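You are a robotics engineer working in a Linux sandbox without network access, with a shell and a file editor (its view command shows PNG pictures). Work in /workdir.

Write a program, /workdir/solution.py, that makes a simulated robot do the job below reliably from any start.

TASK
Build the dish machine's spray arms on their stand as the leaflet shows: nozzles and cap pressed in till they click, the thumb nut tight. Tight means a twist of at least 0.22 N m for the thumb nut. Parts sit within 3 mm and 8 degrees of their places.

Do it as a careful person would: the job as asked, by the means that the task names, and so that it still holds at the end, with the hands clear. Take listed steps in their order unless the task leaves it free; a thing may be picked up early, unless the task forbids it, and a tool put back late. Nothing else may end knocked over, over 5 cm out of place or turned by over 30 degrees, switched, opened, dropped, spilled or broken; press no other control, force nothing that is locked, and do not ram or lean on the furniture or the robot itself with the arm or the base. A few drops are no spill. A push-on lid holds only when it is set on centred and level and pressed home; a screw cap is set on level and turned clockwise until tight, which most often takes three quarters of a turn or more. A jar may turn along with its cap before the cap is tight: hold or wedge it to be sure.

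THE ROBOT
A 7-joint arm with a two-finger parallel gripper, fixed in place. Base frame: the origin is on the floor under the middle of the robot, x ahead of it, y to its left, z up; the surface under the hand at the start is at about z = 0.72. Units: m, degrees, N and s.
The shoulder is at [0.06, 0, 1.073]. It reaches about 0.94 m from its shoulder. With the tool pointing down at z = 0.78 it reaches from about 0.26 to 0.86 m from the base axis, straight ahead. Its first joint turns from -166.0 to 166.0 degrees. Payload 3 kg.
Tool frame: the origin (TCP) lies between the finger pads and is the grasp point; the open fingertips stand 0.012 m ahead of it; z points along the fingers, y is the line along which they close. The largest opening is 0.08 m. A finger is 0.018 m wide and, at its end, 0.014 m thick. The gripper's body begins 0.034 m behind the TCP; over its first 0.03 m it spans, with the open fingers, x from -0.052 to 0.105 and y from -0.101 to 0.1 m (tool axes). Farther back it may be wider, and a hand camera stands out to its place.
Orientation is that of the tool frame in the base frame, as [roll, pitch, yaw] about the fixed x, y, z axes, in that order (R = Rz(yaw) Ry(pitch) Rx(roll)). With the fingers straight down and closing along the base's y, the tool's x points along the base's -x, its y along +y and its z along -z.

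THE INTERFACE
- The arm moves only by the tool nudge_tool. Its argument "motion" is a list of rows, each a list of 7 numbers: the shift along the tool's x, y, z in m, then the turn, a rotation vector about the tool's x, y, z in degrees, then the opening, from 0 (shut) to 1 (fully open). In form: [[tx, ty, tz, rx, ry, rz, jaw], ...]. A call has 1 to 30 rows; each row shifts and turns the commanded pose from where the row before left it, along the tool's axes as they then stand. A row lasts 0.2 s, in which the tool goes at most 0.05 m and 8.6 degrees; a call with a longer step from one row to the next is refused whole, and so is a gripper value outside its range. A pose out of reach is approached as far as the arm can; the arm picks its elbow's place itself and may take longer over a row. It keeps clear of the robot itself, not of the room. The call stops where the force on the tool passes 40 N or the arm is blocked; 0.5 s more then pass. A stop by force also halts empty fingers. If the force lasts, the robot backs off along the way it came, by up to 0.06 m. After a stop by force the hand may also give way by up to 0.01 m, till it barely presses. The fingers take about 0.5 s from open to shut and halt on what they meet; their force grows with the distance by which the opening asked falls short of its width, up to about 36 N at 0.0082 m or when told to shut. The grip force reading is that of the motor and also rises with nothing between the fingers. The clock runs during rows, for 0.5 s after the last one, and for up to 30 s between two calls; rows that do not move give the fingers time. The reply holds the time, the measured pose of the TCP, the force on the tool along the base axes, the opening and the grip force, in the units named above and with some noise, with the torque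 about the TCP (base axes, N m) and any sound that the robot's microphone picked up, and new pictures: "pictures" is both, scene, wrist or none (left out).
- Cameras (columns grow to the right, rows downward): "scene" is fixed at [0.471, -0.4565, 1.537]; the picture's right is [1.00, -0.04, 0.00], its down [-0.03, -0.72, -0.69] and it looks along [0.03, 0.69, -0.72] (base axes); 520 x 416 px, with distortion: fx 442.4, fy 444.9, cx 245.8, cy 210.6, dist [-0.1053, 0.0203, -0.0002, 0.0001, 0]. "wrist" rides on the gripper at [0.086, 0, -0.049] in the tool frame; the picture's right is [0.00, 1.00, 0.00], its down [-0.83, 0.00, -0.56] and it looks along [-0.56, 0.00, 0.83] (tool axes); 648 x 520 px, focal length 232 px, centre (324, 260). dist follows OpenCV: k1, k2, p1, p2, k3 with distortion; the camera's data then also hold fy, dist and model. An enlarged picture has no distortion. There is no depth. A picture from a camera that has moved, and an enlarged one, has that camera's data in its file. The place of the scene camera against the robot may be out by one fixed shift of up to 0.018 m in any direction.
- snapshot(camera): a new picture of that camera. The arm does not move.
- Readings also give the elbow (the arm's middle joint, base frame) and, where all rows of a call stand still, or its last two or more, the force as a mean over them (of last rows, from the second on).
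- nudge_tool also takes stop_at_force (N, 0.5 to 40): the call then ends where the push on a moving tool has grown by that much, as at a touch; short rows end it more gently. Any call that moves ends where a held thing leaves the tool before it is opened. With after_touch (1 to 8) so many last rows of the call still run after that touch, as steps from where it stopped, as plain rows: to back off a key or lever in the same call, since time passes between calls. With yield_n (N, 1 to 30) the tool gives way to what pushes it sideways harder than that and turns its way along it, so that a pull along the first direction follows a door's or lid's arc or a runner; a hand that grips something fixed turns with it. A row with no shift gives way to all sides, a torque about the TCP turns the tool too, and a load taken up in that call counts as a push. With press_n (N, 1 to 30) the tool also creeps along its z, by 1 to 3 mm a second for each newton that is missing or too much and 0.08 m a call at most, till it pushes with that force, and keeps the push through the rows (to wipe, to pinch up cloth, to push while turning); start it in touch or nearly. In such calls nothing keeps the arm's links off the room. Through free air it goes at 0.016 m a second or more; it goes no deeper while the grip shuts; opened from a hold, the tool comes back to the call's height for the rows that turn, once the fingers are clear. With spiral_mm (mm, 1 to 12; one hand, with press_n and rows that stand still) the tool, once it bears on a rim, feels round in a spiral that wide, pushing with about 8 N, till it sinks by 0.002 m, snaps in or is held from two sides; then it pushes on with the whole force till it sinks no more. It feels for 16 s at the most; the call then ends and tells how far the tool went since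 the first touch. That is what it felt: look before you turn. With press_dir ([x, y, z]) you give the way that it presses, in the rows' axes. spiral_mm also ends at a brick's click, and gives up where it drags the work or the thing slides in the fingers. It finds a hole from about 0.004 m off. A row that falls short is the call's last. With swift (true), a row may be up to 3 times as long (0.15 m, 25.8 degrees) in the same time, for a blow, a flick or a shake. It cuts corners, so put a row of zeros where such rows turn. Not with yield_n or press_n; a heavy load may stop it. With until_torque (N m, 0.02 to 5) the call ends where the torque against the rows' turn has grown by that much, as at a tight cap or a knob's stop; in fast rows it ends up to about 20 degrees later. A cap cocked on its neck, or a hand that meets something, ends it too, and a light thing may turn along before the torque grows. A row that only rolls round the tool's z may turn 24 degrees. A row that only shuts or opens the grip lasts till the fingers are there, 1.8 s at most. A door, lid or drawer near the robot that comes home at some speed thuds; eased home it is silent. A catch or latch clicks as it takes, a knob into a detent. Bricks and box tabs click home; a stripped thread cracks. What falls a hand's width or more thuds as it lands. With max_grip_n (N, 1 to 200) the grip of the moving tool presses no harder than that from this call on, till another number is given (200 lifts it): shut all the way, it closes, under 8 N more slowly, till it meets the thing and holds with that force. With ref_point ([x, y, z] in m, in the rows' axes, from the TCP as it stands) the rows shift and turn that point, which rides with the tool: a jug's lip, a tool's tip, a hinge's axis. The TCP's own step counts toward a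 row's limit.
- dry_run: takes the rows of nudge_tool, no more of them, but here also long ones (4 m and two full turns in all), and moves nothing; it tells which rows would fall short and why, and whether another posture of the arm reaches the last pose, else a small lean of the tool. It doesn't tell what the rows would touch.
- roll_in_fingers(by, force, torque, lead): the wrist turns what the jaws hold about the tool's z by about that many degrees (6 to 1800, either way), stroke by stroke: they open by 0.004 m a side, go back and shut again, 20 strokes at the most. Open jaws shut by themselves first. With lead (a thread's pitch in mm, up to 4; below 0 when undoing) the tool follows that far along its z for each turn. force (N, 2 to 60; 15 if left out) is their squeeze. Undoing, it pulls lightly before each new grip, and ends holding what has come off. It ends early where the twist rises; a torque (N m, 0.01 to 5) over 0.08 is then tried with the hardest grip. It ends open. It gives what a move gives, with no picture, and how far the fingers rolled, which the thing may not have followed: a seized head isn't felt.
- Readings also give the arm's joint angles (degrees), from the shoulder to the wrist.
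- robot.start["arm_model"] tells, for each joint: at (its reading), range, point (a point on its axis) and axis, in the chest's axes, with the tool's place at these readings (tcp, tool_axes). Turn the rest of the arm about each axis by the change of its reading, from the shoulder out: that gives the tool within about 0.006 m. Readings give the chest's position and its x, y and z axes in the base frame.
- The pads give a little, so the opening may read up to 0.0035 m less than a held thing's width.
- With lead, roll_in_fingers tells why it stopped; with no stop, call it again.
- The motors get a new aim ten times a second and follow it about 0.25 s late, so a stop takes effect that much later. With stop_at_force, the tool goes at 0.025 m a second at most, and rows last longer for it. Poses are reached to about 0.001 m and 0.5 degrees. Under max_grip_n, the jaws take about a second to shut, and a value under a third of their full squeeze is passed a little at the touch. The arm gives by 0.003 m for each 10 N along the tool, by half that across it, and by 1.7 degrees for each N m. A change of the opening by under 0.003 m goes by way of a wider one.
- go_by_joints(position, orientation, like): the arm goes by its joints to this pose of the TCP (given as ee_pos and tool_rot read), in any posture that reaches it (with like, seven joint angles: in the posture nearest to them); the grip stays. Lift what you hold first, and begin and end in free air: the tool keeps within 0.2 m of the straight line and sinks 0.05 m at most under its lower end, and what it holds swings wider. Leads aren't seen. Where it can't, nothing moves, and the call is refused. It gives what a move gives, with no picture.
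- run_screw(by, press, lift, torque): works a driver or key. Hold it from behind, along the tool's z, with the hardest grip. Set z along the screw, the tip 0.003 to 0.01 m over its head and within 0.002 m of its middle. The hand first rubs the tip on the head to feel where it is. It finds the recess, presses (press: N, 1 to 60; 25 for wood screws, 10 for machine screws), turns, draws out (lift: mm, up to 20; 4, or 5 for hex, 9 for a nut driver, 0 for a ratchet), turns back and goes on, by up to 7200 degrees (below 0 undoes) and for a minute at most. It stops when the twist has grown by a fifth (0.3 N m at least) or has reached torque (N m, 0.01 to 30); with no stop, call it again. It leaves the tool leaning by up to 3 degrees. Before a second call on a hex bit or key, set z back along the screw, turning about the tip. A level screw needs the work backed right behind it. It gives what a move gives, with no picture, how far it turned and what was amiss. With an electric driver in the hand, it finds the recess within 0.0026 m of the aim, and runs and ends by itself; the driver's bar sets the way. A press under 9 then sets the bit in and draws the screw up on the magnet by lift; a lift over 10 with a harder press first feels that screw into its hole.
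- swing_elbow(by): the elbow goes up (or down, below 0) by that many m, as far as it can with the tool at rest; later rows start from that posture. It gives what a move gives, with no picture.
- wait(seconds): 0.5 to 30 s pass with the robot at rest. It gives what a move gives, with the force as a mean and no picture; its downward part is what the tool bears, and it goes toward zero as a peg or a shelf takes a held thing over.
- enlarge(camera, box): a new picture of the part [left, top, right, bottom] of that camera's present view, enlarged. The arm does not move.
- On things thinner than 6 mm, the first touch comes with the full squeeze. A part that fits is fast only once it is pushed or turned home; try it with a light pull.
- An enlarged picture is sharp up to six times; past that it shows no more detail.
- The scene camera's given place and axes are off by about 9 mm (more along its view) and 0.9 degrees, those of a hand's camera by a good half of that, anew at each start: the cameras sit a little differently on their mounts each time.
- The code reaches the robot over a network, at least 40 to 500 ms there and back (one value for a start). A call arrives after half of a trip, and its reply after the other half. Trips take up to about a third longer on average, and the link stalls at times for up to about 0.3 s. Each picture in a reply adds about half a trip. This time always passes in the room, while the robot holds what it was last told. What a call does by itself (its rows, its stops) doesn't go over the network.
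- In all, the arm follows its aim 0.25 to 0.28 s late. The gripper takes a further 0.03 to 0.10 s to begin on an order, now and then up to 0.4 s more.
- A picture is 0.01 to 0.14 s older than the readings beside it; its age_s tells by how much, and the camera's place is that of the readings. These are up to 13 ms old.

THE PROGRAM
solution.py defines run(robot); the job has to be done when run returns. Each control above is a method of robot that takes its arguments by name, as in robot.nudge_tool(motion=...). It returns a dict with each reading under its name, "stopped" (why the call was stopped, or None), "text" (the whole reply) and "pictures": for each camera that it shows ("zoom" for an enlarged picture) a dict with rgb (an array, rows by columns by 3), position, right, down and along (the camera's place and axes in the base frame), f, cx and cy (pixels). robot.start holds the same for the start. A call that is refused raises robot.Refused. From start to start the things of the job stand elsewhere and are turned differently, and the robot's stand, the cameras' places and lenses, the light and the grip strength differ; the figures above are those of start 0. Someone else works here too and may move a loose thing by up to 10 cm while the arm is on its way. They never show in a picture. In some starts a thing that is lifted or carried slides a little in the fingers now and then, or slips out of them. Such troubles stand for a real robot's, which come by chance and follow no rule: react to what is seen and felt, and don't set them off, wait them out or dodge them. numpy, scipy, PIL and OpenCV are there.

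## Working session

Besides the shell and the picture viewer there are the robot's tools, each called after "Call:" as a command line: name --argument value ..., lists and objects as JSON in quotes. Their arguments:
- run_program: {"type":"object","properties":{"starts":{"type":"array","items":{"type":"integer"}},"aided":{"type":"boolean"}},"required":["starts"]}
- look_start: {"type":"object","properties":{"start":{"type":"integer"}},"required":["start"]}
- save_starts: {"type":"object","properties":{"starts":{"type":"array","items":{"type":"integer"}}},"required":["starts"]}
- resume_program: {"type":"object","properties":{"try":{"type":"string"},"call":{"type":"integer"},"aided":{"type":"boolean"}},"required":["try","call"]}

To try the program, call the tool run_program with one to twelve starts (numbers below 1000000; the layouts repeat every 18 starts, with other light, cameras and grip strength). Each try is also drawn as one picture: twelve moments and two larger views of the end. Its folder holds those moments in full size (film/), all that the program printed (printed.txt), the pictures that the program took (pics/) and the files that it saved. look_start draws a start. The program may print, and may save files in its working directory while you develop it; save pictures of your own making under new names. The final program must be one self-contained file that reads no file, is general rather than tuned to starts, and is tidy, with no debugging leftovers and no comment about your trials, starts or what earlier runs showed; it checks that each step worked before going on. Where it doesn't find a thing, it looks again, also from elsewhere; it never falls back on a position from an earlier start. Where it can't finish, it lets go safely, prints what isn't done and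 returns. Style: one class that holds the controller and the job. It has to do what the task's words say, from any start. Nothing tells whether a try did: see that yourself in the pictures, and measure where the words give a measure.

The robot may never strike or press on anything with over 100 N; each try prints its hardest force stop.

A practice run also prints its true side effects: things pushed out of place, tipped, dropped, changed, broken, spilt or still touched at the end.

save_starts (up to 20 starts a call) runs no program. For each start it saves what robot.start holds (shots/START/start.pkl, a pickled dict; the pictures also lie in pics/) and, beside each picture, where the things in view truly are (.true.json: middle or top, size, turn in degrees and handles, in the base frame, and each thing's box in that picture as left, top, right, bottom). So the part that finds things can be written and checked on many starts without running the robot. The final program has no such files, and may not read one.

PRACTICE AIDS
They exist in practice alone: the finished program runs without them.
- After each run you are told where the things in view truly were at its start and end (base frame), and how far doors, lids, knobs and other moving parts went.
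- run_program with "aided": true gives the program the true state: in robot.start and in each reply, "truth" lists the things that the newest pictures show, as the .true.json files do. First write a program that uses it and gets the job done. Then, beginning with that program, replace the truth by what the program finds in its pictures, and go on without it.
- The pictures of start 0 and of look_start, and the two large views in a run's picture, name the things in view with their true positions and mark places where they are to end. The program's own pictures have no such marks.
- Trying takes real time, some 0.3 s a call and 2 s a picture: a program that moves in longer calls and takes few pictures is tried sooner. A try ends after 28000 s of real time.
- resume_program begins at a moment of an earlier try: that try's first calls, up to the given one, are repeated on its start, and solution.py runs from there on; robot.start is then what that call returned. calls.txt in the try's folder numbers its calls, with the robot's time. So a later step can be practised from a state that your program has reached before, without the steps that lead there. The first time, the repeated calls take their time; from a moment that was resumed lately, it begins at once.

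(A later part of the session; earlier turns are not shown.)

```bash
cd /workdir && cat src/20_vision.py src/40_plan.py
```

```text
    # ---- Pictures and model fitting ----

    def view(self, picture, wrist=True):
        """A picture with its camera's pose, its edge tensor and its colour classes."""
        given = shift(*np.asarray(picture["position"]) * 1000)
        axes = np.array([picture["right"], picture["down"], picture["along"]]).T
        given[:3, :3] = Rotation.from_matrix(axes).as_matrix()
        rgb = np.ascontiguousarray(picture["rgb"], np.uint8)
        f, centre = picture["f"], np.array([picture["cx"], picture["cy"]]) - 0.5
        if "dist" in picture:
            lens = np.array([[f, 0, centre[0]], [0, picture["fy"], centre[1]], [0, 0, 1]])
            plain = np.array([[f, 0, centre[0]], [0, f, centre[1]], [0, 0, 1]])
            rgb = cv2.undistort(rgb, lens, np.array(picture["dist"], float), None, plain)
        level = cv2.GaussianBlur(np.log(rgb.astype(np.float32) + 40), (0, 0), 0.8)
        gx, gy = (cv2.Scharr(level, cv2.CV_32F, *d, scale=1 / 32) for d in ((1, 0), (0, 1)))
        tensor = np.dstack([(a * b) @ np.full(3, 1 / 3, np.float32)
                            for a, b in ((gx, gx), (gx, gy), (gy, gy))])
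        hue, saturation, value = cv2.split(cv2.cvtColor(rgb, cv2.COLOR_RGB2HSV))
        vivid = (saturation > 90) & (value > 45)
        colours = {"red": vivid & ((hue < 8) | (hue > 168)) & (saturation > 120),
                   "yellow": vivid & (hue >= 11) & (hue < 38),
                   "green": vivid & (hue >= 45) & (hue < 88),
                   "blue": vivid & (hue >= 98) & (hue < 130) & (saturation > 150)}
        colours["plain"] = ~np.any([*colours.values(), (saturation > 55) & (value > 45) & (hue < 15)], 0)
        return Record(rgb=rgb, f=f, centre=centre, given=given, tensor=tensor, colours=colours, maps={},
                      pose=given @ self.camera_fix if wrist else given, size=np.array(rgb.shape[1::-1]),
                      free=np.ones(rgb.shape[:2], bool))

    def picture(self, point=None, radius=None):
        """A picture of the hand camera, enlarged to a radius around a point if these are given."""
        if radius is None:
            view = self.view(self.robot.snapshot(camera="wrist")["pictures"]["wrist"])
        else:
            self.lens.pose = self.tool @ self.mount @ self.camera_fix
            pixel, depth = self.project(self.lens, point)
            size = self.lens.size
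            half = size * np.clip(self.lens.f * radius / depth / size[1], 1 / 12, 0.48)
            pixel = np.clip(pixel, half, size - half)
            box = np.r_[pixel - half, pixel + half].round(1).tolist()
            view = self.view(self.robot.enlarge(camera="wrist", box=box)["pictures"]["zoom"])
        free = np.ones(view.free.shape, np.uint8)
        finger = (FINGER + (0, self.width / 2, 0)) * (1.1, 1, 1.1)
        for part in (finger, finger * (1, -1, 1), block((-18, 18), (-101, 101), (-60, -33), 200)):
            pixels = self.project(view, apply(self.tool, part))[0]
            cv2.fillConvexPoly(free, cv2.convexHull(np.int32(np.clip(pixels, -2e4, 2e4))), 0)
        view.free = free > 0
        return view

    def look(self, point, radius, away, side=None, floor=0):
        """Takes the camera to a distance from a point, if wished on one side (a heading) of it."""
        stances = grid(np.arange(0, 360, 15), [-30, -15, 0, 15, 30])
        sight = shift(*turn("y", -20)[:3, 2] * -away - CAMERA)
        poses = np.array([shift(*point) @ pointing(*stance) @ sight for stance in stances])
        poses[:, 2, 3] = np.maximum(poses[:, 2, 3], floor)
        joints, cost = self.postures(poses)
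        cost += self.seconds(self.joints, joints) + (stances[:, 1] / 15) ** 2
        if side is not None:
            cost += abs((stances[:, 0] - side + 180) % 360 - 180) / 8
        free = (k for k in np.argsort(cost) if cost[k] < np.inf and self.clearance(joints[k], 80, 25) >= 25)
        any(self.travel(poses[k], joints[k]) for k in islice(free, 3))
        return self.picture(point, radius)

    def hidden(self, points, eye, part):
        """Which of the points lie behind other things than a part, as seen from an eye."""
        probes = points[:, None] + unit(eye - points)[:, None] * np.arange(2, 120, 3)[:, None]
        return (self.gaps(probes.reshape(-1, 3), 1, ignore=(part,)).reshape(len(points), -1) < 0.1).any(1)

    def unhidden(self, view, thing):
        """A view less the spots where other things hide this one's edges."""
        points, pixels, _, depths = self.edges(thing.model, thing.pose, view)
        free, seen = np.uint8(view.free), np.flatnonzero(self.lookup(view.free, pixels))
        for k in seen[self.hidden(points[seen], view.pose[:3, 3], thing)] if len(seen) else ():
            cv2.circle(free, tuple(map(int, pixels[k])), int(1 + 1.8 * view.f / depths[k]), 0, -1)
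        return Record(**{**vars(view), "free": free > 0})

    @staticmethod
    def project(view, points):
        """Pixels and depths of points."""
        local = (points - view.pose[:3, 3]) @ view.pose[:3, :3]
        depth = np.maximum(local[..., 2:], 1)
        return view.centre + view.f * local[..., :2] / depth, depth[..., 0]

    @staticmethod
    def ground(view, pixels, height):
        """The points at a height that pixels show."""
        rays = np.insert((pixels - view.centre) / view.f, 2, 1, -1) @ view.pose[:3, :3].T
        return view.pose[:3, 3] + rays * (height - view.pose[2, 3]) / np.minimum(rays[..., 2:], -0.05)

    def sharpest(self, views, point, count):
        """The views that show a point in the finest detail, each from a place of its own."""
        def detail(view):
            pixels, depth = self.project(view, point + grid([-10, 10], [-10, 10], [0]))
            return view.f / depth[0] * self.lookup(view.free, pixels).mean() ** 2

        kept = []
        for view in sorted(filter(detail, views), key=detail, reverse=True):
            if all(norm(view.pose[:3, 3] - other.pose[:3, 3]) > 10 for other in kept):
                kept.append(view)
        return kept[:2] + [view for view in kept[2:count] if detail(view) > 0.5 * detail(kept[0])]

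    def coverage(self, model, pose, views):
        """The share of a model that lies within at least one of the views."""
        points = apply(pose, model.points)
        return np.any([self.lookup(view.free, self.project(view, points)[0]) for view in views], 0).mean()

    @staticmethod
    def lookup(image, pixels):
        """An image's values at pixels, zero outside it."""
        u, v = np.moveaxis(np.rint(pixels).astype(int), -1, 0)
        inside = (u > 1) & (v > 1) & (u < image.shape[1] - 2) & (v < image.shape[0] - 2)
        return image[v * inside, u * inside] * inside

    @staticmethod
    def strength(tensor, nx, ny):
        """How surely an edge with this normal is there, from 0 to 1."""
        xx, xy, yy = np.moveaxis(tensor, -1, 0)
        across = np.maximum(xx * nx * nx + 2 * xy * nx * ny + yy * ny * ny, 0)
        excess = np.maximum(np.sqrt(across) - 1.5 * np.sqrt(np.maximum(xx + yy - across, 0)) - 0.002, 0)
        return excess / (excess + 0.012)

    @staticmethod
    def visible(model, eye, fineness):
        """Which of a model's edge samples show from a point in its frame."""
        away = eye - model.middle
        key = (*np.rint(unit(away) * fineness).astype(int), int(fineness * model.size / norm(away) / 2))
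        if key not in model.outlines:
            rays = unit(eye - model.points)
            left, right = (model.left * rays).sum(1) > 0, (model.right * rays).sum(1) > 0
            index = np.flatnonzero((left ^ right) | (model.sharp & left & right))
            starts = model.points[index] + 0.15 * (model.left[index] + model.right[index])
            steps = np.geomspace(0.8, 0.6 * model.size, 14)
            probes = starts[:, None] + rays[index, None] * steps[:, None]
            gaps = distance(model.solids, probes.reshape(-1, 3)).reshape(len(index), -1)
            model.outlines[key] = index[gaps.min(1) > -0.1]
        return model.outlines[key]

    def edges(self, model, pose, view, most=600):
        """A model's visible edge samples: points, their pixels, normals in the picture, depths."""
        eye = view.pose[:3, 3] - pose[:3, 3]
        spin = heading(eye @ pose[:3, :3])
        pose = pose @ turn("z", spin - spin % model.period if model.period else spin)
        index = self.visible(model, eye @ pose[:3, :3], 40 if most > 100 else 8)
        if len(index) > most:
            index = index[np.linspace(0, len(index) - 1, most).astype(int)]
        points = apply(pose, model.points[index])
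        pixels, depth = self.project(view, points)
        ahead = self.project(view, points + 0.1 * model.tangents[index] @ pose[:3, :3].T)[0]
        return points, pixels, unit(ahead - pixels)[:, ::-1] * (1, -1), depth

    def match(self, model, pose, view, reach):
        """For each edge sample in sight, the best edge of the picture within reach (mm) of it."""
        points, pixels, normals, depth = self.edges(model, pose, view)
        seen = self.lookup(view.free, pixels)
        if seen.sum() < 8:
            return None
        points, pixels, normals, depth = points[seen], pixels[seen], normals[seen], depth[seen]
        scale = view.f / depth
        span = np.maximum(reach * scale, 1.3)
        half = int(min(span.max(), 60)) + 2
        steps = np.arange(-half, half + 1)
        spots = (pixels[:, None] + normals[:, None] * steps[:, None]).astype(np.float32)
        tensor = cv2.remap(view.tensor, spots, None, cv2.INTER_LINEAR)
        s = self.strength(tensor, normals[:, :1], normals[:, 1:])
        before, here, after = s[:, :-2], s[:, 1:-1], s[:, 2:]
        offset = steps[1:-1] + np.clip((after - before) / (4 * here - 2 * (before + after) + 1e-6), -0.5, 0.5)
        worth = here * (here >= before) * (here > after) * np.exp(-(offset / span[:, None]) ** 2)
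        best = np.arange(len(points)), worth.argmax(1)
        slope = np.c_[normals, -(normals * (pixels - view.centre)).sum(1) / view.f] @ view.pose[:3, :3].T
        return Record(points=points, slope=slope, gap=offset[best] / scale, worth=worth[best],
                      scale=scale, span=span / scale)

    def fit(self, model, pose, views, reaches=REACHES, prior=None):
        """Moves a model onto the pictures' edges; returns its score and pose.

        prior is (pose, axes, spreads): how far, in these axes, it may shift and turn from that pose.
        """
        home, axes, spreads = prior or (pose, np.eye(3), (6, 6, 6, 20, 20, 20))
        spring = np.kron(np.eye(2), axes.T) / np.array(spreads, float)[:, None]
        for reach in reaches:
            found = [m for m in (self.match(model, pose, view, reach) for view in views) if m]
            if not found:
                return 0.0, pose
            points, slope, gap, worth, scale, span = (
                np.concatenate([vars(m)[name] for m in found]) for name in vars(found[0]))
            middle = apply(pose, model.middle)
            rows = np.c_[slope, np.radians(np.cross(points - middle, slope))]
            drift = np.r_[middle - apply(home, model.middle), to_vector(pose @ inv(home))[3:]]
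            step = np.zeros(6)
            for _ in range(4):
                weight = worth / (1 + ((gap - rows @ step) / (0.4 * span)) ** 2) / (0.1 + 2 / scale ** 2)
                step = np.linalg.solve(rows.T * weight @ rows + spring.T @ spring,
                                       rows.T * weight @ gap - spring.T @ spring @ drift)
            pose = shift(*middle) @ to_pose(step) @ shift(*-middle) @ pose
        return self.score(model, pose, views), pose

    def score(self, model, pose, views):
        """How well the pictures bear a model out at a pose, by edges and colour, from 0 to 1."""
        total = count = 0
        for view in views:
            found = self.match(model, pose, view, 0.5)
            if found:
                pixels = self.project(view, apply(pose, model.body))[0]
                seen = self.lookup(view.free, pixels)
                share = self.lookup(view.colours[model.colour], pixels)[seen].mean() if seen.any() else 1
                total += found.worth.sum() * min(1, share / (0.6 if model.colour == "plain" else 0.25))
                count += len(found.worth)
        return total / max(count, 40)

    def edge_maps(self, view, radius):
        """For eight directions, the strongest edge within radius pixels of each pixel."""
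        if 0 not in view.maps:
            view.maps[0] = np.array([self.strength(view.tensor, *np.float32((np.cos(a), np.sin(a)))) * 255
                                     for a in np.arange(8) * np.pi / 8]).astype(np.uint8)
        if radius not in view.maps:
            disc = cv2.getStructuringElement(cv2.MORPH_ELLIPSE, (2 * radius + 1,) * 2)
            view.maps[radius] = np.array([cv2.GaussianBlur(cv2.dilate(m, disc), (0, 0), radius / 2)
                                          for m in view.maps[0]])
        return view.maps[radius]

    def scan(self, model, pose, offsets, views, tolerance):
        """The edge score of a model at a pose shifted by each of the offsets."""
        total, count = np.zeros(len(offsets)), np.zeros(len(offsets))
        middle = offsets.mean(0)
        pose, offsets = shift(*middle) @ pose, offsets - middle
        for view in views:
            points, _, normals, depth = self.edges(model, pose, view, 64)
            maps = self.edge_maps(view, int(np.ceil(1.5 ** np.rint(
                np.log(tolerance * view.f / max(depth.mean(), 60)) / np.log(1.5)) - 0.6)))
            way = np.rint(np.arctan2(normals[:, 1], normals[:, 0]) * 8 / np.pi).astype(int) % 8
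            a = np.float32((points - view.pose[:3, 3]) @ view.pose[:3, :3]).T[:, None, :]
            b = np.float32(offsets @ view.pose[:3, :3]).T[:, :, None]
            zoom = np.float32(view.f) / np.maximum(a[2] + b[2], 1)
            u, v = (((a[i] + b[i]) * zoom + np.float32(view.centre[i] + 0.5)).astype(np.int32) for i in (0, 1))
            inside = (u >= 0) & (v >= 0) & (u < view.size[0]) & (v < view.size[1])
            flat = (v * int(view.size[0]) + u) * inside
            inside &= view.free.ravel()[flat]
            total += (maps.ravel()[flat + way * view.free.size] * inside).sum(1)
            count += inside.sum(1)
        return total / 255 / np.maximum(count, 55)

    # ---- Planning holds ----

    def cheapest(self, options, judge):
        """The cheapest option whose tool pose the arm reaches; judge tells an option's further cost."""
        options = [option for option in options if option.pose[2, 2] < -0.4]
        if not options:
            return None
        for option, joints, strain in zip(options, *self.postures(np.array([o.pose for o in options]))):
            option.joints = joints
            option.cost += strain + self.seconds(self.joints, joints) / 2
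        best = Record(cost=np.inf)
        for option in sorted(options, key=lambda o: o.cost):
            if option.cost < best.cost - 0.5:
                option.cost += judge(option)
                best = min(best, option, key=lambda o: o.cost)
        return best if best.cost < np.inf else None

    @staticmethod
    def spins(part):
        """The turns about its axis that leave a part as it is."""
        return [turn("z", a) for a in range(0, 360, part.model.period or 15)]

    def picking(self, part, pose, onward):
        """The best way to take a part at a pose; onward plans what is to follow with a grip."""
        followers = {}

        def judge(option):
            width, across = option.grip.width, option.pose[:3, 1]
            option.back = unit(UP - across * across[2])
            if self.clearance(option.joints, width, 1, part) < 0.7:
                return np.inf
            costs = {}
            for opening in (width + 14, width + 9, width + 5):
                if self.clearance(option.joints, opening, 1, part) >= 0.7:
                    gap = self.clearance(option.joints, opening, 7, part, np.outer([6, 18, 34, HOVER], option.back))
                    costs[opening] = 40 / gap + 40 / (opening - width) - 8.5 if gap > 1 else np.inf
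                    if gap > 6:
                        break
            if min(costs.values(), default=np.inf) == np.inf:
                return np.inf
            option.opening = min(costs, key=costs.get)
            if id(option.grip) not in followers:
                followers[id(option.grip)] = onward(option.grip)
            option.onward = followers[id(option.grip)]
            if not option.onward:
                return np.inf
            eye = apply(option.pose, CAMERA) + HOVER * option.back
            hidden = self.hidden(apply(pose, part.model.body[:20]), eye, part).mean()
            return costs[option.opening] + option.onward.risk + 10 * hidden

        options = [Record(part=part, grip=grip, cost=grip.cost, pose=pose @ spin @ grip.pose)
                   for grip in GRIPS[part.kind] for spin in self.spins(part)]
        return self.cheapest([option for option in options if abs(option.pose[2, 1]) < 0.5
                              and apply(option.pose, PALM)[:, 2].min() > TABLE + 2], judge)

    def seat(self, step):
        return self.thing(step.base).pose @ step.seat

    def placing(self, step, part, grip):
        """The best way to bring a part to its seat with a grip, and how high above it to let go."""
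        seat = self.seat(step)

        def judge(option):
            def gap(*lifts):
                return self.clearance(option.joints, grip.width + 8, 7, part, np.outer(lifts, UP))

            option.lift, spare = step.drop, gap(step.drop) - 1
            while spare > 0.2 and option.lift > 0:
                option.lift = max(option.lift - spare, 0)
                spare = gap(option.lift) - 1
            room = gap(*option.lift + np.array([6, 20, 40])) if spare > -0.1 else 0
            if room < 2:
                return np.inf
            eye = apply(option.pose, CAMERA) + (step.depth + 15) * UP
            hidden = self.hidden(apply(seat, grid([-8, 8], [-8, 8], [step.depth + 1])), eye, part).mean()
            option.risk = 40 / room - 5.7 + 20 * hidden
            return option.risk

        return self.cheapest([Record(spin=spin, cost=0.0, pose=seat @ spin @ grip.pose)
                              for spin in self.spins(part)], judge)

    def laying(self, step, part, grip):
        """The best way to lay a part on the rack or the mat so that it can be taken anew and fitted."""
        model, usable = part.model, {}

        def lying(spot, attitude):
            pose = attitude @ shift(*-model.middle)
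            return shift(*spot - UP * apply(pose, model.points)[:, 2].min()) @ pose

        def judge(option):
            if (self.clearance(option.joints, grip.width + 8, 1, part) < 0.7
                    or self.clearance(option.joints, grip.width + 8, 7, part, np.outer([8, 25], UP)) < 6):
                return np.inf
            key = option.rest.tobytes()
            if key not in usable:
                usable[key] = self.picking(part, option.rest, lambda other: self.placing(step, part, other))
            return 0 if usable[key] else np.inf

        spots = np.concatenate([apply(board.pose, grid([-52, 0, 52], [-26, 26], [board.model.high[2]]))
                                for board in (self.thing("rack"), self.thing("mat"))])
        others = [apply(t.pose, t.model.points)[:, :2] for t in self.things if t.kind in GRIPS and t is not part]
        room = norm(spots[:, None, :2] - np.concatenate(others), axis=2).min(1)
        options = []
        for spot in spots[np.argsort(-room)[:2]]:
            for yaw, tilt, spin in grid(range(0, 360, 30), [0, 90, 110], [0, 180]):
                rest = lying(spot, turn("z", yaw) @ turn("y", min(tilt, 90)))
                pose = lying(spot + 0.5 * UP, turn("z", yaw) @ turn("y", tilt)) @ turn("z", spin) @ grip.pose
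                options.append(Record(rest=rest, pose=pose, cost=tilt / 10, risk=0.0))
        return self.cheapest(options, judge)

    def plan(self, step, parts):
        """The best way to take one of the parts: straight to its seat, or else to a better place first."""
        for onward in (self.placing, self.laying):
            plans = [self.picking(part, part.pose, partial(onward, step, part)) for part in parts]
            if any(plans):
                return min(filter(None, plans), key=lambda plan: plan.cost)
        return None
```

```bash
cd /workdir && cat src/30_find.py
```

```text
    # ---- Finding things ----

    def plan_view(self, view, image, frame, half, step):
        """An image of a view as seen square on a frame's xy plane, with the points that it shows."""
        x, y = np.meshgrid(*(np.arange(-h, h + step / 2, step) for h in half))
        points = apply(frame, np.dstack([x, y, 0 * x]))
        return cv2.remap(image, np.float32(self.project(view, points)[0]), None, cv2.INTER_LINEAR), points

    def find_board(self, kind, views):
        """The score and pose of the rack or the mat, from the patch of its colour that fits its size best."""
        model, found = SHAPES[kind], []
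        for view in views:
            mask, points = self.plan_view(view, np.uint8(view.colours[model.colour] & view.free),
                                          shift(300, 0, TABLE + model.high[2]), (700, 1000), 3)
            mask = cv2.morphologyEx(mask, cv2.MORPH_CLOSE, np.ones((21, 21), np.uint8))
            for contour in cv2.findContours(mask, cv2.RETR_EXTERNAL, cv2.CHAIN_APPROX_SIMPLE)[0]:
                if cv2.contourArea(contour) * 9 > model.high[0] * model.high[1]:
                    middle, sides, yaw = cv2.minAreaRect(np.float32(points[contour[:, 0, 1], contour[:, 0, 0], :2]))
                    misfit = norm(np.sort(sides)[::-1] / 2 / model.high[:2] - 1)
                    yaw += 90 * (sides[0] < sides[1])
                    found.append((1 - 2 * misfit, shift(*middle, TABLE) @ turn("z", yaw)))
        return max(found, key=lambda f: f[0], default=(0.0, None))

    def find_long(self, kind, views):
        """The score and pose of a long thing, sought along the straight edges in the pictures."""
        model, leaning = SHAPES[kind], kind == "leaflet"
        bar = model.solids[0]
        length, width = bar.outline.max(0)
        ends = np.concatenate([self.ground(view, self.lines(view), TABLE + (5 if leaning else bar.z[1]))
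                               for view in views])
        spans = norm(ends[:, 1] - ends[:, 0], axis=1)
        tried, found = [], []
        for k in np.argsort(-spans):
            if not 0.4 * length < spans[k] < 2.1 * length or norm(ends[k, 0, :2]) > 1100 or any(
                    (abs(apply(back, ends[k]))[:, :2] < (1.5 * length, 3)).all() for back in tried):
                continue
            line = shift(*ends[k].mean(0)[:2], TABLE) @ turn("z", heading(ends[k, 1] - ends[k, 0]))
            if leaning and line[:2, 1] @ line[:2, 3] < 0:
                line = line @ turn("z", 180)
            tried.append(inv(line))
            play = length - spans[k] / 2 + 12
            sides = np.add.outer([-width, width], [-3, 0, 3]).ravel()
            offsets = grid(np.arange(-play, play, 3), sides, [0, 6]) @ line[:3, :3].T
            scores = self.scan(model, line, offsets, views, 2.5)
            found.append((scores.max(), shift(*offsets[scores.argmax()]) @ line))
        spreads = (8, 8, 4, 8, 8, 5) if "arm" in kind else (8, 8, 0.3, 0.1, 0.1, 5)
        fits = []
        for _, pose in sorted(found, key=lambda f: -f[0])[:5]:
            home = pose if "arm" in kind else shift(0, 0, TABLE - pose[2, 3]) @ pose
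            score, pose = self.fit(model, pose, views, WIDE_REACHES, (home, np.eye(3), spreads))
            fits.append((score * min(1, self.coverage(model, pose, views) / 0.7), pose))
        return max(fits, key=lambda f: f[0], default=(0.0, None))

    @staticmethod
    def lines(view):
        """The end pixels of a view's straight edges."""
        if "lines" not in view.maps:
            found = cv2.createLineSegmentDetector().detect(np.ascontiguousarray(view.rgb[..., 0]))[0]
            view.maps["lines"] = np.zeros((0, 2, 2)) if found is None else found.reshape(-1, 2, 2)
        return view.maps["lines"]

    def rack_holes(self, view, rack):
        """The rack's open holes in a view: where they are on the rack, and their pixels."""
        model = SHAPES["rack"]
        offsets = grid(np.arange(-36, 37, 3), np.arange(-36, 37, 3), [0])
        turned = [rack @ turn("z", a) for a in (-6, -3, 0, 3, 6)]
        scores = np.array([self.scan(model, pose, offsets, [view], 3.5) for pose in turned])
        i, j = np.unravel_index(scores.argmax(), scores.shape)
        pose = self.fit(model, shift(*offsets[j]) @ turned[i], [view], WIDE_REACHES)[1]
        rows = []
        for hole in RACK_HOLES:
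            patch, points = self.plan_view(view, view.rgb[..., 1] * view.free, pose @ shift(*hole), (10, 10), 0.25)
            rim = norm(points - apply(pose, hole), axis=2) > 8.5
            dark = np.clip((0.88 - patch / max(np.median(patch[rim]), 1)) / 0.2, 0, 1)
            if dark[rim].mean() < 0.01 and 55 < dark.sum() / 16 < 150:
                rows.append(np.r_[hole, self.project(view, np.tensordot(dark, points, 2) / dark.sum())[0]])
        return np.reshape(rows, (-1, 5))

    def calibrate(self, views, rack):
        """Finds how the hand camera sits on its mount from the rack's holes; tells whether it could."""
        for view in self.sharpest(views, rack.pose[:3, 3], 8):
            if "holes" not in view.maps:
                view.maps["holes"] = self.rack_holes(view, rack.pose)
        sights = [(view, view.maps["holes"]) for view in views if len(view.maps.get("holes", ())) >= 6]

        def misses(x):
            pose, rows = rack.pose @ to_pose(np.r_[x[6:9], 0, 0, x[9]]), [x[:3] / 30, x[3:6] / 3, x[8:9] * 3]
            for view in views:
                view.pose = view.given @ to_pose(x[:6])
            for view, holes in sights:
                rows.append((self.project(view, apply(pose, holes[:, :3]))[0] - holes[:, 3:]).ravel())
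            return np.concatenate(rows)

        best = least_squares(misses, np.zeros(10), loss="soft_l1", f_scale=0.4)
        self.debug = best.x, np.median(abs(best.fun)), [len(h) for _, h in sights]
        good = len(sights) >= 2 and np.percentile(abs(best.fun), 90) < 1.0
        if good:
            self.camera_fix = to_pose(best.x[:6])
            rack.pose = rack.pose @ to_pose(np.r_[best.x[6:8], 0, 0, 0, best.x[9]])
        for view in views:
            view.pose = view.given @ self.camera_fix
        return good

    def novelties(self, views, height):
        """Spots at a height where the views show a small closed outline that no known thing explains."""
        spots, maps = [], []
        for view in views:
            unknown = np.uint8(view.free)
            for thing in self.things:
                if thing.kind in ("rack", "mat", "stand"):
                    _, pixels, _, depths = self.edges(thing.model, thing.pose, view, 2000)
                    for pixel, depth in zip(np.clip(pixels, -99, 999), np.maximum(depths, 60)):
                        cv2.circle(unknown, tuple(map(int, pixel)), int(2 + 2 * view.f / depth), 0, -1)
                elif thing is not self.held:
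                    pixels, depths = self.project(view, apply(thing.pose, thing.model.points))
                    if (depths > 10).sum() > 2:
                        hull = cv2.convexHull(np.int32(pixels[depths > 10]))
                        cv2.polylines(cv2.fillConvexPoly(unknown, hull, 0), [hull], True, 0, 5)
            scale = view.f / norm(self.ground(view, view.size / 2, TABLE) - view.pose[:3, 3])
            window = np.ones((int(14 * scale) * 2 + 1,) * 2, np.uint8)
            ways = [cv2.dilate(cv2.blur(edges * unknown, (3, 3)), window) for edges in self.edge_maps(view, 0)]
            closed = np.sort(ways, 0)[:4].mean(0) / 255
            worth = cv2.GaussianBlur(closed, (0, 0), 4 * scale) - 0.5 * cv2.blur(closed, (int(130 * scale),) * 2)
            peaks = (worth == cv2.dilate(worth, window)) & (worth > 0.25)
            spots.append(self.ground(view, np.argwhere(peaks)[:, ::-1], TABLE + height))
            maps.append(worth * view.free)
        spots, kept = np.concatenate(spots), []
        pixels = [self.project(view, spots)[0] for view in views]
        worth = (sum(map(self.lookup, maps, pixels))
                 / (sum(map(self.lookup, [view.free for view in views], pixels)) + 0.7))
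        for spot in spots[np.argsort(-worth)]:
            if norm(spot[:2]) < 1050 and all(norm(spot - other) > 14 for other in kept):
                kept.append(spot)
        return kept

    def support(self, points):
        """The height of the table or board under points."""
        heights = np.full(len(points), TABLE)
        for thing in self.things:
            if thing.kind in ("mat", "rack", "stand"):
                top = thing.model.solids[0].z[-1]
                local = apply(inv(thing.pose), points) * (1, 1, 0) + (0, 0, top - 2)
                over = (abs(local) < thing.model.high).all(1)
                over[over] = distance(thing.model.solids, local[over]) < -1.4
                heights[over] = TABLE + top
        return heights

    def attitudes(self, kind, fallen):
        """The ways in which a part may rest, each with the leaning ways that an edge under it allows."""
        model = SHAPES[kind]
        spins = [turn("z", a) for a in range(0, model.period or 1, 15)]
        downhill = heading(self.thing("mat").pose[:3, 0]) + np.arange(0, 360, 45)
        leans = [turn("z", a) @ turn("y", tilt) @ turn("z", -a) for a, tilt in grid(downhill, [11, 17, 24])]
        if kind in NOZZLES or kind == "cap":
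            fallen, leans = True, []
        ways = [(spin, [lean @ spin for lean in leans]) for spin in spins]
        if fallen:
            ways += [(spin @ turn("x", 180), []) for spin in spins if kind not in REVERSIBLE]
            ways += [(turn("z", a) @ turn("y", 100 if kind == "hub" else 90), []) for a in range(0, 360, 20)]
        return ways

    def identify(self, spot, kinds, views, fallen):
        """Scores, kinds and poses of parts that may explain what the views show at a spot."""
        views = self.sharpest(views, spot, 3)
        corner = np.r_[spot[:2] - 100, 0]
        floor = self.support(corner + grid(range(201), range(201), [0])).reshape(201, 201)

        def resting(model, attitude, places):
            points = apply(attitude, model.points - model.middle)
            points = points[points[:, 2] < points[:, 2].min() + 12][::4]
            cells = np.rint(places[:, None, :2] + points[:, :2] - corner[:2]).astype(int)
            return np.c_[places[:, :2], (floor[cells[..., 0], cells[..., 1]] - points[:, 2]).max(1)]

        found, around = [], spot + grid(range(-16, 17, 2), range(-16, 17, 2), [0])
        for kind in kinds:
            model = SHAPES[kind]
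            if not any(self.lookup(v.colours[model.colour], self.project(v, around)[0]).mean() > 0.04 for v in views):
                continue
            places = around if model.size < 40 else spot + grid(range(-30, 31, 3), range(-30, 31, 3), [0])
            for level, leaning in self.attitudes(kind, fallen):
                flat = resting(model, level, places)
                for attitude in [level] + leaning * bool(np.ptp(flat[:, 2]) > 1):
                    middles = resting(model, attitude, places)
                    middles = middles[(middles[:, 2] < flat[:, 2] - 1) | (attitude is level)]
                    if len(middles):
                        pose = attitude @ shift(*-model.middle)
                        scores = self.scan(model, pose, middles, views, 1.2 if model.size < 40 else 1.6)
                        found.append((scores.max(), kind, shift(*middles[scores.argmax()]) @ pose))
        fits = []
        for rough, kind, pose in sorted(found, key=lambda f: -f[0]):
            if rough > 0.3 and len(fits) < 8 and sum(f[1] == kind for f in fits) < 4:
                reaches = (SHAPES[kind].size / 18,) * 2 + REACHES
                score, pose = self.fit(SHAPES[kind], pose, views, reaches, (pose, np.eye(3), LOOSE))
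                fits.append((score * self.coverage(SHAPES[kind], pose, views) ** 2, kind, pose))
        return fits

    def discover(self, views, fallen=False):
        """Looks in the views for the small parts whose places are not known."""
        for height in (16, 72, 19):
            missing = SMALL_PARTS - Counter(thing.kind for thing in self.things)
            kinds = [kind for kind in missing if SHAPES[kind].high[2] > height - 10]
            found, misses = [], 0
            for spot in self.novelties(views, height) if kinds else ():
                if misses < 14 and not any(f[0] > 0.45 and self.covers(*f[1:], spot[None], 6) for f in found):
                    fits = self.identify(spot, kinds, views, fallen)
                    misses = 0 if any(f[0] > 0.45 for f in fits) else misses + 1
                    found += fits
            for score, kind, pose in sorted(found, key=lambda f: -f[0]):
                if score > 0.39 and missing[kind] and self.vacant(kind, pose):
                    self.add(kind, self.rested(kind, pose), score)
                    missing[kind] -= 1

    @staticmethod
    def covers(kind, pose, points, margin):
        """Whether a thing, grown by a margin, takes in a good share of these points."""
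        solids = [s for s in SHAPES[kind].solids if kind not in SMALL_PARTS or not s.hollow]
        return (distance(solids, apply(inv(pose), points)) < margin).mean() > 0.1

    def vacant(self, kind, pose, part=None):
        """Whether no known thing, but for a part, is in the way of one of this kind at a pose."""
        body = apply(pose, SHAPES[kind].body)
        return not any(self.covers(t.kind, t.pose, body, -1) for t in self.things if t is not part)

    def rested(self, kind, pose):
        """A small part's measured pose, set on what bears it, and level if it is nearly so."""
        model = SHAPES[kind]
        middle = apply(pose, model.middle)
        if kind in REVERSIBLE and pose[2, 2] < 0:
            pose = pose @ turn("x", 180)
        downhill, tilt = turn("z", heading(pose[:3, 2])), angle(pose[:3, 2], UP)
        spin = heading((inv(downhill @ turn("y", tilt)) @ pose)[:3, 0]) if model.period else 0
        if abs((tilt + 45) % 90 - 45) < (9 if model.size < 40 else 5):
            tilt = 90 * round(tilt / 90)
        pose = shift(*middle) @ downhill @ turn("y", tilt) @ turn("z", spin) @ shift(*-model.middle)
        points = apply(pose, model.points)
        return shift(0, 0, np.clip((self.support(points) - points[:, 2]).max(), -3, 3)) @ pose

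    def refit(self, thing, views, spreads, reaches=REACHES):
        """Measures a thing again near its known pose; tells whether the views show it there."""
        views = [self.unhidden(view, thing) for view in views]
        score, pose = self.fit(thing.model, thing.pose, views, reaches, (thing.pose, np.eye(3), spreads))
        thing.score = score
        if score > SEEN:
            thing.pose = pose
        return score > SEEN

    def examine(self, part, view):
        """Measures a loose part in a close view, whichever way it lies; tells whether it is there."""
        if part.kind not in SMALL_PARTS:
            return self.refit(part, [view], (3, 3, 0.3, 2, 2, 2), WIDE_REACHES + REACHES[-2:])
        fits = self.identify(apply(part.pose, part.model.middle), [part.kind], [view], True)
        fits.append((*self.fit(part.model, part.pose, [view], REACHES, (part.pose, np.eye(3), LOOSE)),))
        for *_, pose in sorted(fits, key=lambda f: -f[0]):
            if self.vacant(part.kind, pose, part):
                part.pose = self.rested(part.kind, pose)
                break
        level = abs((angle(part.pose[:3, 2], UP) + 45) % 90 - 45) < 1
        there = self.refit(part, [view], (3, 3, 0.02, 0.1, 0.1, 10) if level else (3, 3, 0.2, 4, 4, 10))
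        part.pose = self.rested(part.kind, part.pose)
        return there

    def seek(self, kind, views):
        """The pose of a large thing; more pictures, from elsewhere, join the views until it shows."""
        find = self.find_board if kind in ("rack", "mat") else self.find_long
        bearings = [20, -90, 90, -45, 0, 45]
        while True:
            score, pose = find(kind, views)
            if score > (0.55 if kind == "leaflet" else 0.35):
                return pose
            if not bearings:
                raise RuntimeError(f"the {kind} is nowhere to be seen")
            views.append(self.look(apply(turn("z", bearings.pop()), [520, 0, TABLE]), None, 440, floor=HIGH))

    def survey(self):
        """Looks over the table, calibrates the hand camera and finds the things; tells whether it could."""
        del self.things[1:]
        first = [self.view(self.robot.start["pictures"]["scene"], wrist=False), self.picture()]
        mat, rack = (self.seek(kind, first)[:3, 3] for kind in ("mat", "rack"))
        row = shift(*(mat + rack) / 2) @ turn("z", heading(rack - mat))
        wide, close, inward = [], [], heading(-row[:3, 1] * (row[:2, 1] @ row[:2, 3]))
        self.lookouts = apply(row, grid([-420, -140, 140, 420], [0], [0]))
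        for point in self.lookouts:
            wide.append(self.look(point, None, 440, inward, HIGH))
            close += [self.picture(point + across * row[:3, 1], 185) for across in (-115, 115)]
        rack = self.add("rack", self.seek("rack", wide))
        sides = heading(self.tool[:3, 0]) + np.array([90, 160, 80]) * np.sign(self.joints[6] + 45.01)
        close.append(self.look(rack.pose[:3, 3], 185, 400, sides[0], HIGH))
        self.calibrate(wide + close, rack)
        for kind in ("leaflet", "stand"):
            self.add(kind, self.seek(kind, wide))
        close += [self.look(rack.pose[:3, 3], 145, 215, side) for side in sides[1:]]
        if not self.calibrate(wide + close, rack):
            return False
        for kind in ("mat", "wash arm", "rinse arm"):
            self.add(kind, self.seek(kind, wide))
        for thing in self.things[2:]:
            self.refit(thing, wide + close, LOOSE if "arm" in thing.kind else LEVEL, WIDE_REACHES)
        self.discover(wide + close)
        return True

    def loose(self, kind):
        return [thing for thing in self.things if thing.kind == kind and not thing.fitted]

    def lose(self, part):
        """Forgets where a part is, but for the spot where a search for it should begin."""
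        self.things = [thing for thing in self.things if thing is not part]
        self.last_seen = np.r_[part.pose[:2, 3], TABLE]
        self.held = None

    def search(self, kind):
        """Looks for a part of this kind, first where one was lost and then all over the table."""
        points = sorted(self.lookouts, key=lambda point: norm(point - self.last_seen))
        for point in [self.last_seen, *points]:
            if self.loose(kind):
                return
            wide, close = [], []
            for side in heading(-point) + np.array([-40, 40]):
                wide.append(self.look(point, None, 340, side))
                close += [self.picture(point + across * self.tool[:3, 1], 160) for across in (-90, 90)]
            for thing in self.things:
                if thing.kind in SMALL_PARTS and not thing.fitted and self.coverage(thing.model, thing.pose, close) == 1:
                    if self.refit(thing, self.sharpest(close, thing.pose[:3, 3], 2), LOOSE):
                        thing.pose = self.rested(thing.kind, thing.pose)
                    else:
                        self.lose(thing)
            if kind not in SMALL_PARTS:
                score, pose = self.find_long(kind, wide)
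                if score > 0.42 and self.vacant(kind, pose):
                    self.refit(self.add(kind, pose), wide + close, LOOSE, WIDE_REACHES)
            self.discover(wide + close, True)
        if not self.loose(kind):
            raise RuntimeError(f"no {kind} is to be seen")
```

```bash
cd /workdir && cat src/50_job.py dev/rec.py dev/x3.py dev/tr.sh
```

```text
    # ---- The job ----

    def holding(self):
        """Whether the part is still between the fingers; if it has slipped out, it counts as lost."""
        if self.held:
            self.held.pose = self.tool @ self.in_hand
            if self.width < self.grip_width - 5:
                self.lose(self.held)
        return bool(self.held)

    def lower(self, goal, pace=4.0):
        """Goes to a pose with care, and stops at a firm touch; tells whether the tool got there."""
        for _ in range(3):
            stopped = self.move(goal, pace=pace, stop_at_force=7)
            if not stopped or norm(self.force) > 4:
                break
        return norm((self.tool - goal)[:3, 3]) < 2

    def let_go(self, rise):
        """Opens the fingers a little, once they press no more, and rises."""
        ease = shift(*self.force * (0.15, 0.15, 0.3)) @ self.tool
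        self.held = None
        self.move(ease, ease, min(self.grip_width + 8, 80))
        self.move(shift(0, 0, rise) @ self.tool, pace=15, rest=1)

    def fetch(self, step):
        """Tries to take a part for a step; one that lies badly is only laid down anew."""
        self.search(step.kind)
        plan = self.plan(step, self.loose(step.kind))
        part = plan.part if plan else self.loose(step.kind)[0]
        for _ in range(3):
            if not plan:
                return self.lose(part)
            hover = shift(*HOVER * plan.back) @ plan.pose
            self.opening = max(self.opening, plan.opening)
            if not self.travel(hover, plan.joints):
                return None
            view = self.picture(apply(part.pose, part.model.middle), min(0.7 * part.model.size + 10, 110))
            plan = self.examine(part, view) and self.plan(step, [part])
            if plan and norm(to_vector(inv(hover) @ shift(*HOVER * plan.back) @ plan.pose)) < 12:
                break
        else:
            return None
        self.opening = plan.opening
        self.move(shift(*HOVER * plan.back) @ plan.pose, shift(*28 * plan.back) @ plan.pose)
        self.lower(plan.pose)
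        if norm((self.tool - plan.pose)[:3, 3]) < 3:
            self.move(0)
        self.grip_width = plan.grip.width
        if self.opening or abs(self.width + 0.7 - self.grip_width) > 3:
            return self.let_go(40)
        self.held, self.in_hand = part, inv(self.tool) @ plan.pose @ inv(plan.grip.pose)
        self.in_hand[1, 3] = 0
        self.plumb = self.tool[:3, :3].T
        self.move(shift(0, 0, 25) @ self.tool, pace=9)
        return None

    def set_down(self, step):
        """Lays the held part on the rack or the mat."""
        part = self.held
        plan = self.laying(step, part, Record(pose=inv(self.in_hand), width=self.grip_width))
        if plan and self.travel(shift(0, 0, 20) @ plan.pose, plan.joints) and self.holding():
            self.lower(plan.pose, 2)
            part.pose = plan.rest
            self.let_go(40)

    def measure_held(self, view):
        """Finds how the part sits in the fingers; tells whether the view shows it."""
        part, view = self.held, Record(**{**vars(view), "free": np.ones_like(view.free)})
        prior = part.pose, self.tool[:3, :3] @ self.plumb, (1.5, 1.5, 0.05, 3, 3, 3)
        part.score, pose = self.fit(part.model, part.pose, [view], REACHES, prior)
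        if part.score > SEEN:
            part.pose, self.in_hand = pose, inv(self.tool) @ pose
        return part.score > SEEN

    def line_up(self, step):
        """Takes the held part over its seat, by pictures that show both; returns the way to place it."""
        part, base = self.held, self.thing(step.base)
        over = shift(0, 0, step.depth + (15 if part.model.size < 40 else 30))
        for _ in range(4):
            plan = self.placing(step, part, Record(pose=inv(self.in_hand), width=self.grip_width))
            if not plan:
                return self.set_down(step)
            arrived = self.travel(over @ plan.pose, plan.joints)
            if not self.holding() or not arrived:
                return None
            view = self.picture(apply(self.seat(step), (step.depth + 12) * UP), min(0.6 * part.model.size + 15, 90))
            seen = self.measure_held(view), self.refit(base, [view], (1, 1, 0.005, 0.005, 0.005, 0.2))
            aim = self.seat(step) @ plan.spin @ inv(self.in_hand)
            change, plan.pose = to_vector(inv(plan.pose) @ aim), aim
            if all(seen) and norm(change[:3]) < 2.5 and norm(change[3:]) < 4:
                return plan
        return None

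    def insert(self, step, plan, feel):
        """Lowers the held part to its seat, if wished feeling for the way in; tells whether it is in."""
        goal = shift(0, 0, plan.lift) @ plan.pose
        mouth = shift(0, 0, step.depth + 3) @ plan.pose
        self.move(mouth, pace=15)
        if norm((self.tool - mouth)[:2, 3]) > 0.4:
            self.move(mouth)
        self.clicked = False
        if step.pressed and plan.lift < 1:
            self.move(rest=10, press_n=14)
        else:
            self.lower(goal, 2 if step.depth < 20 else 4)
        if feel and self.tool[2, 3] > goal[2, 3] + 3:
            self.move(rest=5, press_n=12, spiral_mm=4)
            if self.tool[2, 3] > goal[2, 3] + 3:
                self.lower(shift(0, 0, goal[2, 3] - self.tool[2, 3]) @ self.tool)
        if self.clicked or self.tool[2, 3] < goal[2, 3] + 3:
            return True
        self.move(shift(0, 0, mouth[2, 3] + 10 - self.tool[2, 3]) @ self.tool, pace=15)
        return False

    def press_home(self, step, part):
        """Presses on a part that stands in its seat, with the shut fingers, until it clicks."""
        plan = self.placing(step, part, grip(0, shift(0, 0, part.model.high[2]) @ pointing(), 0, 0))
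        if plan and self.travel(shift(0, 0, step.depth + 12) @ plan.pose, plan.joints):
            self.move(0, shift(0, 0, step.depth + 2) @ plan.pose)
            for force in (14, 22):
                if not self.clicked and self.tool[2, 3] > plan.pose[2, 3] - 3:
                    self.move(rest=8, press_n=force)
            self.move(shift(0, 0, 25) @ self.tool, 40)

    def seated(self, step, part, seat):
        """Whether pictures show a part at its seat; its pose is then brought up to date."""
        middle, radius = apply(seat, part.model.middle), min(0.7 * part.model.size + 10, 130)
        for side in (None, 60, -60):
            view = (self.picture(middle, radius) if side is None else
                    self.look(middle, radius, 200, heading(self.tool[:3, 0]) + side))
            part.pose = seat
            if self.refit(part, [view], (0.3, 0.3, 2, 1, 1, 4), (5, 3.5) + REACHES):
                error = to_vector(inv(seat) @ part.pose)
                part.pose = seat @ turn("z", error[5])
                if norm(error[:3]) < 2 and norm(error[3:5 + (part.model.period > 30)]) < 6:
                    return True
        return False

    def put(self, step, feel):
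        """Tries to fit the held part; tells whether it is fitted."""
        part = self.held
        plan = self.line_up(step)
        if not (plan and self.insert(step, plan, feel)):
            return False
        part.pose = self.seat(step)
        self.let_go(30)
        if step.pressed and not self.clicked:
            self.press_home(step, part)
        part.fitted = self.seated(step, part, self.seat(step)) or (step.pressed and self.clicked)
        return part.fitted

    def tighten(self):
        pass

    def do(self, step):
        """Does one step of the leaflet."""
        puts = 0
        for _ in range(14):
            if not self.holding():
                self.fetch(step)
            elif self.put(step, puts > 0):
                return
            else:
                puts += 1
        raise RuntimeError(f"the {step.kind} could not be fitted")

    def build(self, steps=LEAFLET):
        if not (self.survey() or self.survey()):
            raise RuntimeError("the hand camera could not be calibrated")
        self.last_seen = self.lookouts.mean(0)
        for step in steps:
            self.do(step)
            if step.kind == "thumb nut":
                self.tighten()

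import pickle, time
np.set_printoptions(precision=1, suppress=True, linewidth=220)
class Rec:
    def __init__(s, robot):
        s._r = robot; s.start = robot.start; s.Refused = robot.Refused; s._t = time.time(); s._n = 0
        s._f = open('calls.pkl', 'wb'); pickle.dump(('start', {}, robot.start), s._f); s._l = open('trace.txt', 'w')
    def __getattr__(s, name):
        def call(**k):
            import sys
            f = sys._getframe(1); who = []
            while f and len(who) < 2 and f.f_code.co_name not in ('run', 'do'):
                if f.f_code.co_name not in who + ['move', 'swing', 'picture', '<genexpr>']: who.append(f.f_code.co_name)
                f = f.f_back
            try: r = getattr(s._r, name)(**k)
            except s.Refused as e:
                pickle.dump((name, k, str(e)), s._f); print('REFUSED', name, k, e, file=s._l, flush=True); raise
            pickle.dump((name, k, r), s._f); s._f.flush(); s._n += 1
            line = '%d %4.0f/%.0f %6s %s %s' % (s._n, time.time() - s._t, time.process_time(), r.get('time_s'), name[:5], '<'.join(who))
            if 'ee_pos' in r:
                line += ' p%s r%s F%s Mz%.2f w%.1f q%s' % (np.array(r['ee_pos']) * 1000, np.array(r['tool_rot']), np.array(r.get('mean force', r['ft_force'])), r['wrist_torque'][2], r['width'] * 1000, np.rint(r['joint angles']).astype(int))
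                if 'like' in k and abs(np.array(k['like']) - r['joint angles']).max() > 12: line += ' LIKE%s' % np.rint(k['like']).astype(int)
                for key in ('heard', 'stopped'):
                    if r.get(key): line += ' %s:%s' % (key.upper(), str(r[key])[:70])
            print(' '.join(line.split()), file=s._l, flush=True)
            return r
        return call

class Dbg(SprayArmBuilder):
    """logs decisions, saves overlays and state for resuming"""
    def log(s, *a): print('   #', *a, file=s.robot._l, flush=True)
    def shot(s, tag, view, things):
        im = view.rgb[..., ::-1].copy()
        for t, c in zip(things, ((255, 0, 255), (0, 255, 255))):
            for p in s.edges(t.model, t.pose, view)[1]:
                if s.lookup(view.free, p) or t is s.held: cv2.circle(im, tuple(np.rint(np.clip(p, -1e4, 1e4) * 8).astype(int)), 8, c, -1, cv2.LINE_AA, 3)
        cv2.imwrite('o%03d_%s_%s.jpg' % (s.robot._n, tag, things[0].kind.replace(' ', '')), im)
    def refit(s, thing, views, spreads, reaches=REACHES):
        before = thing.pose; r = super().refit(thing, views, spreads, reaches); m = thing.model.middle
        import sys; who = sys._getframe(1).f_code.co_name
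        s.log('refit', who, thing.kind, '%.2f' % thing.score, 'at', apply(thing.pose, m), 'd', apply(thing.pose, m) - apply(before, m), to_vector(thing.pose @ inv(before))[3:], 'tilt %.0f' % angle(thing.pose[:3, 2], UP))
        if len(views) == 1: s.shot(who, s.unhidden(views[0], thing), [thing] + [s.held] * bool(s.held))
        return r
    def measure_held(s, view):
        before = s.in_hand; r = super().measure_held(view); m = s.held.model.middle
        s.log('held', s.held.kind, '%.2f' % s.held.score, 'd', apply(s.in_hand, m) - apply(before, m), to_vector(s.in_hand @ inv(before))[3:]); return r
    def plan(s, step, parts):
        t = time.process_time(); p = super().plan(step, parts)
        s.log('plan', step.kind, '%.1fs' % (time.process_time() - t), *(('cost %.1f grip %.1f risk %.1f open %.0f tilt %.0f lift' % (p.cost, p.grip.cost, p.onward.risk, p.opening - p.grip.width, angle(-p.pose[:3, 2], UP)), round(getattr(p.onward, 'lift', -1), 1), p.pose[:3, 3]) if p else ('NONE',))); return p
    def lose(s, part): s.log('LOSE', part.kind, part.pose[:3, 3]); super().lose(part)
    def add(s, kind, pose, score=1.0):
        s.log('add', kind, '%.2f' % score, apply(pose, SHAPES[kind].middle), 'tilt %.0f' % angle(pose[:3, 2], UP)); return super().add(kind, pose, score)
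    def insert(s, step, plan, feel):
        s.log('aim', plan.pose[:3, 3], 'lift %.1f' % plan.lift); r = super().insert(step, plan, feel)
        s.log('insert', step.kind, 'OK' if r else 'FAILED', s.clicked, s.tool[:3, 3] - plan.pose[:3, 3], s.force); return r
    def seated(s, step, part, seat):
        r = super().seated(step, part, seat)
        if not r: s.log('NOT SEATED', step.kind)
        return r
    def travel(s, goal, joints):
        r = super().travel(goal, joints)
        if not r: s.log('TRAVEL FAILED', goal[:3, 3])
        return r
    def do(s, step):
        k = [x is step for x in LEAFLET].index(True); s.log('STEP', k, step.kind, 'call', s.robot._n)
        pickle.dump(dict(fix=s.camera_fix, lookouts=s.lookouts, things=[(t.kind, t.pose, t.fitted) for t in s.things], call=s.robot._n, opening=s.opening), open('state%02d.pkl' % k, 'wb'))
        super().do(step)
def run(robot):
    import traceback
    robot=Rec(robot); b=Dbg(robot)
    try: b.build(LEAFLET[:5])
    except Exception: print(traceback.format_exc(),file=robot._l,flush=True)
    print(' '*3000)
#!/bin/bash
# tr.sh dir from to [pattern]: compact trace between calls
awk -v a=$2 -v b=$3 '/^[0-9]/{n=$1} n>=a&&n<=b' runs/$1/trace.txt | grep -v " None enlar\| None snaps" | grep -E "${4:-.}" | sed 's/ q\[[^]]*\]//; s/ Mz[-0-9.]*//; s/^\([0-9]*\) [0-9]*\/[0-9]* /\1 /; s/\[ */[/g; s/ *\]/]/g; s/ nudge//' | tr -s ' '
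```

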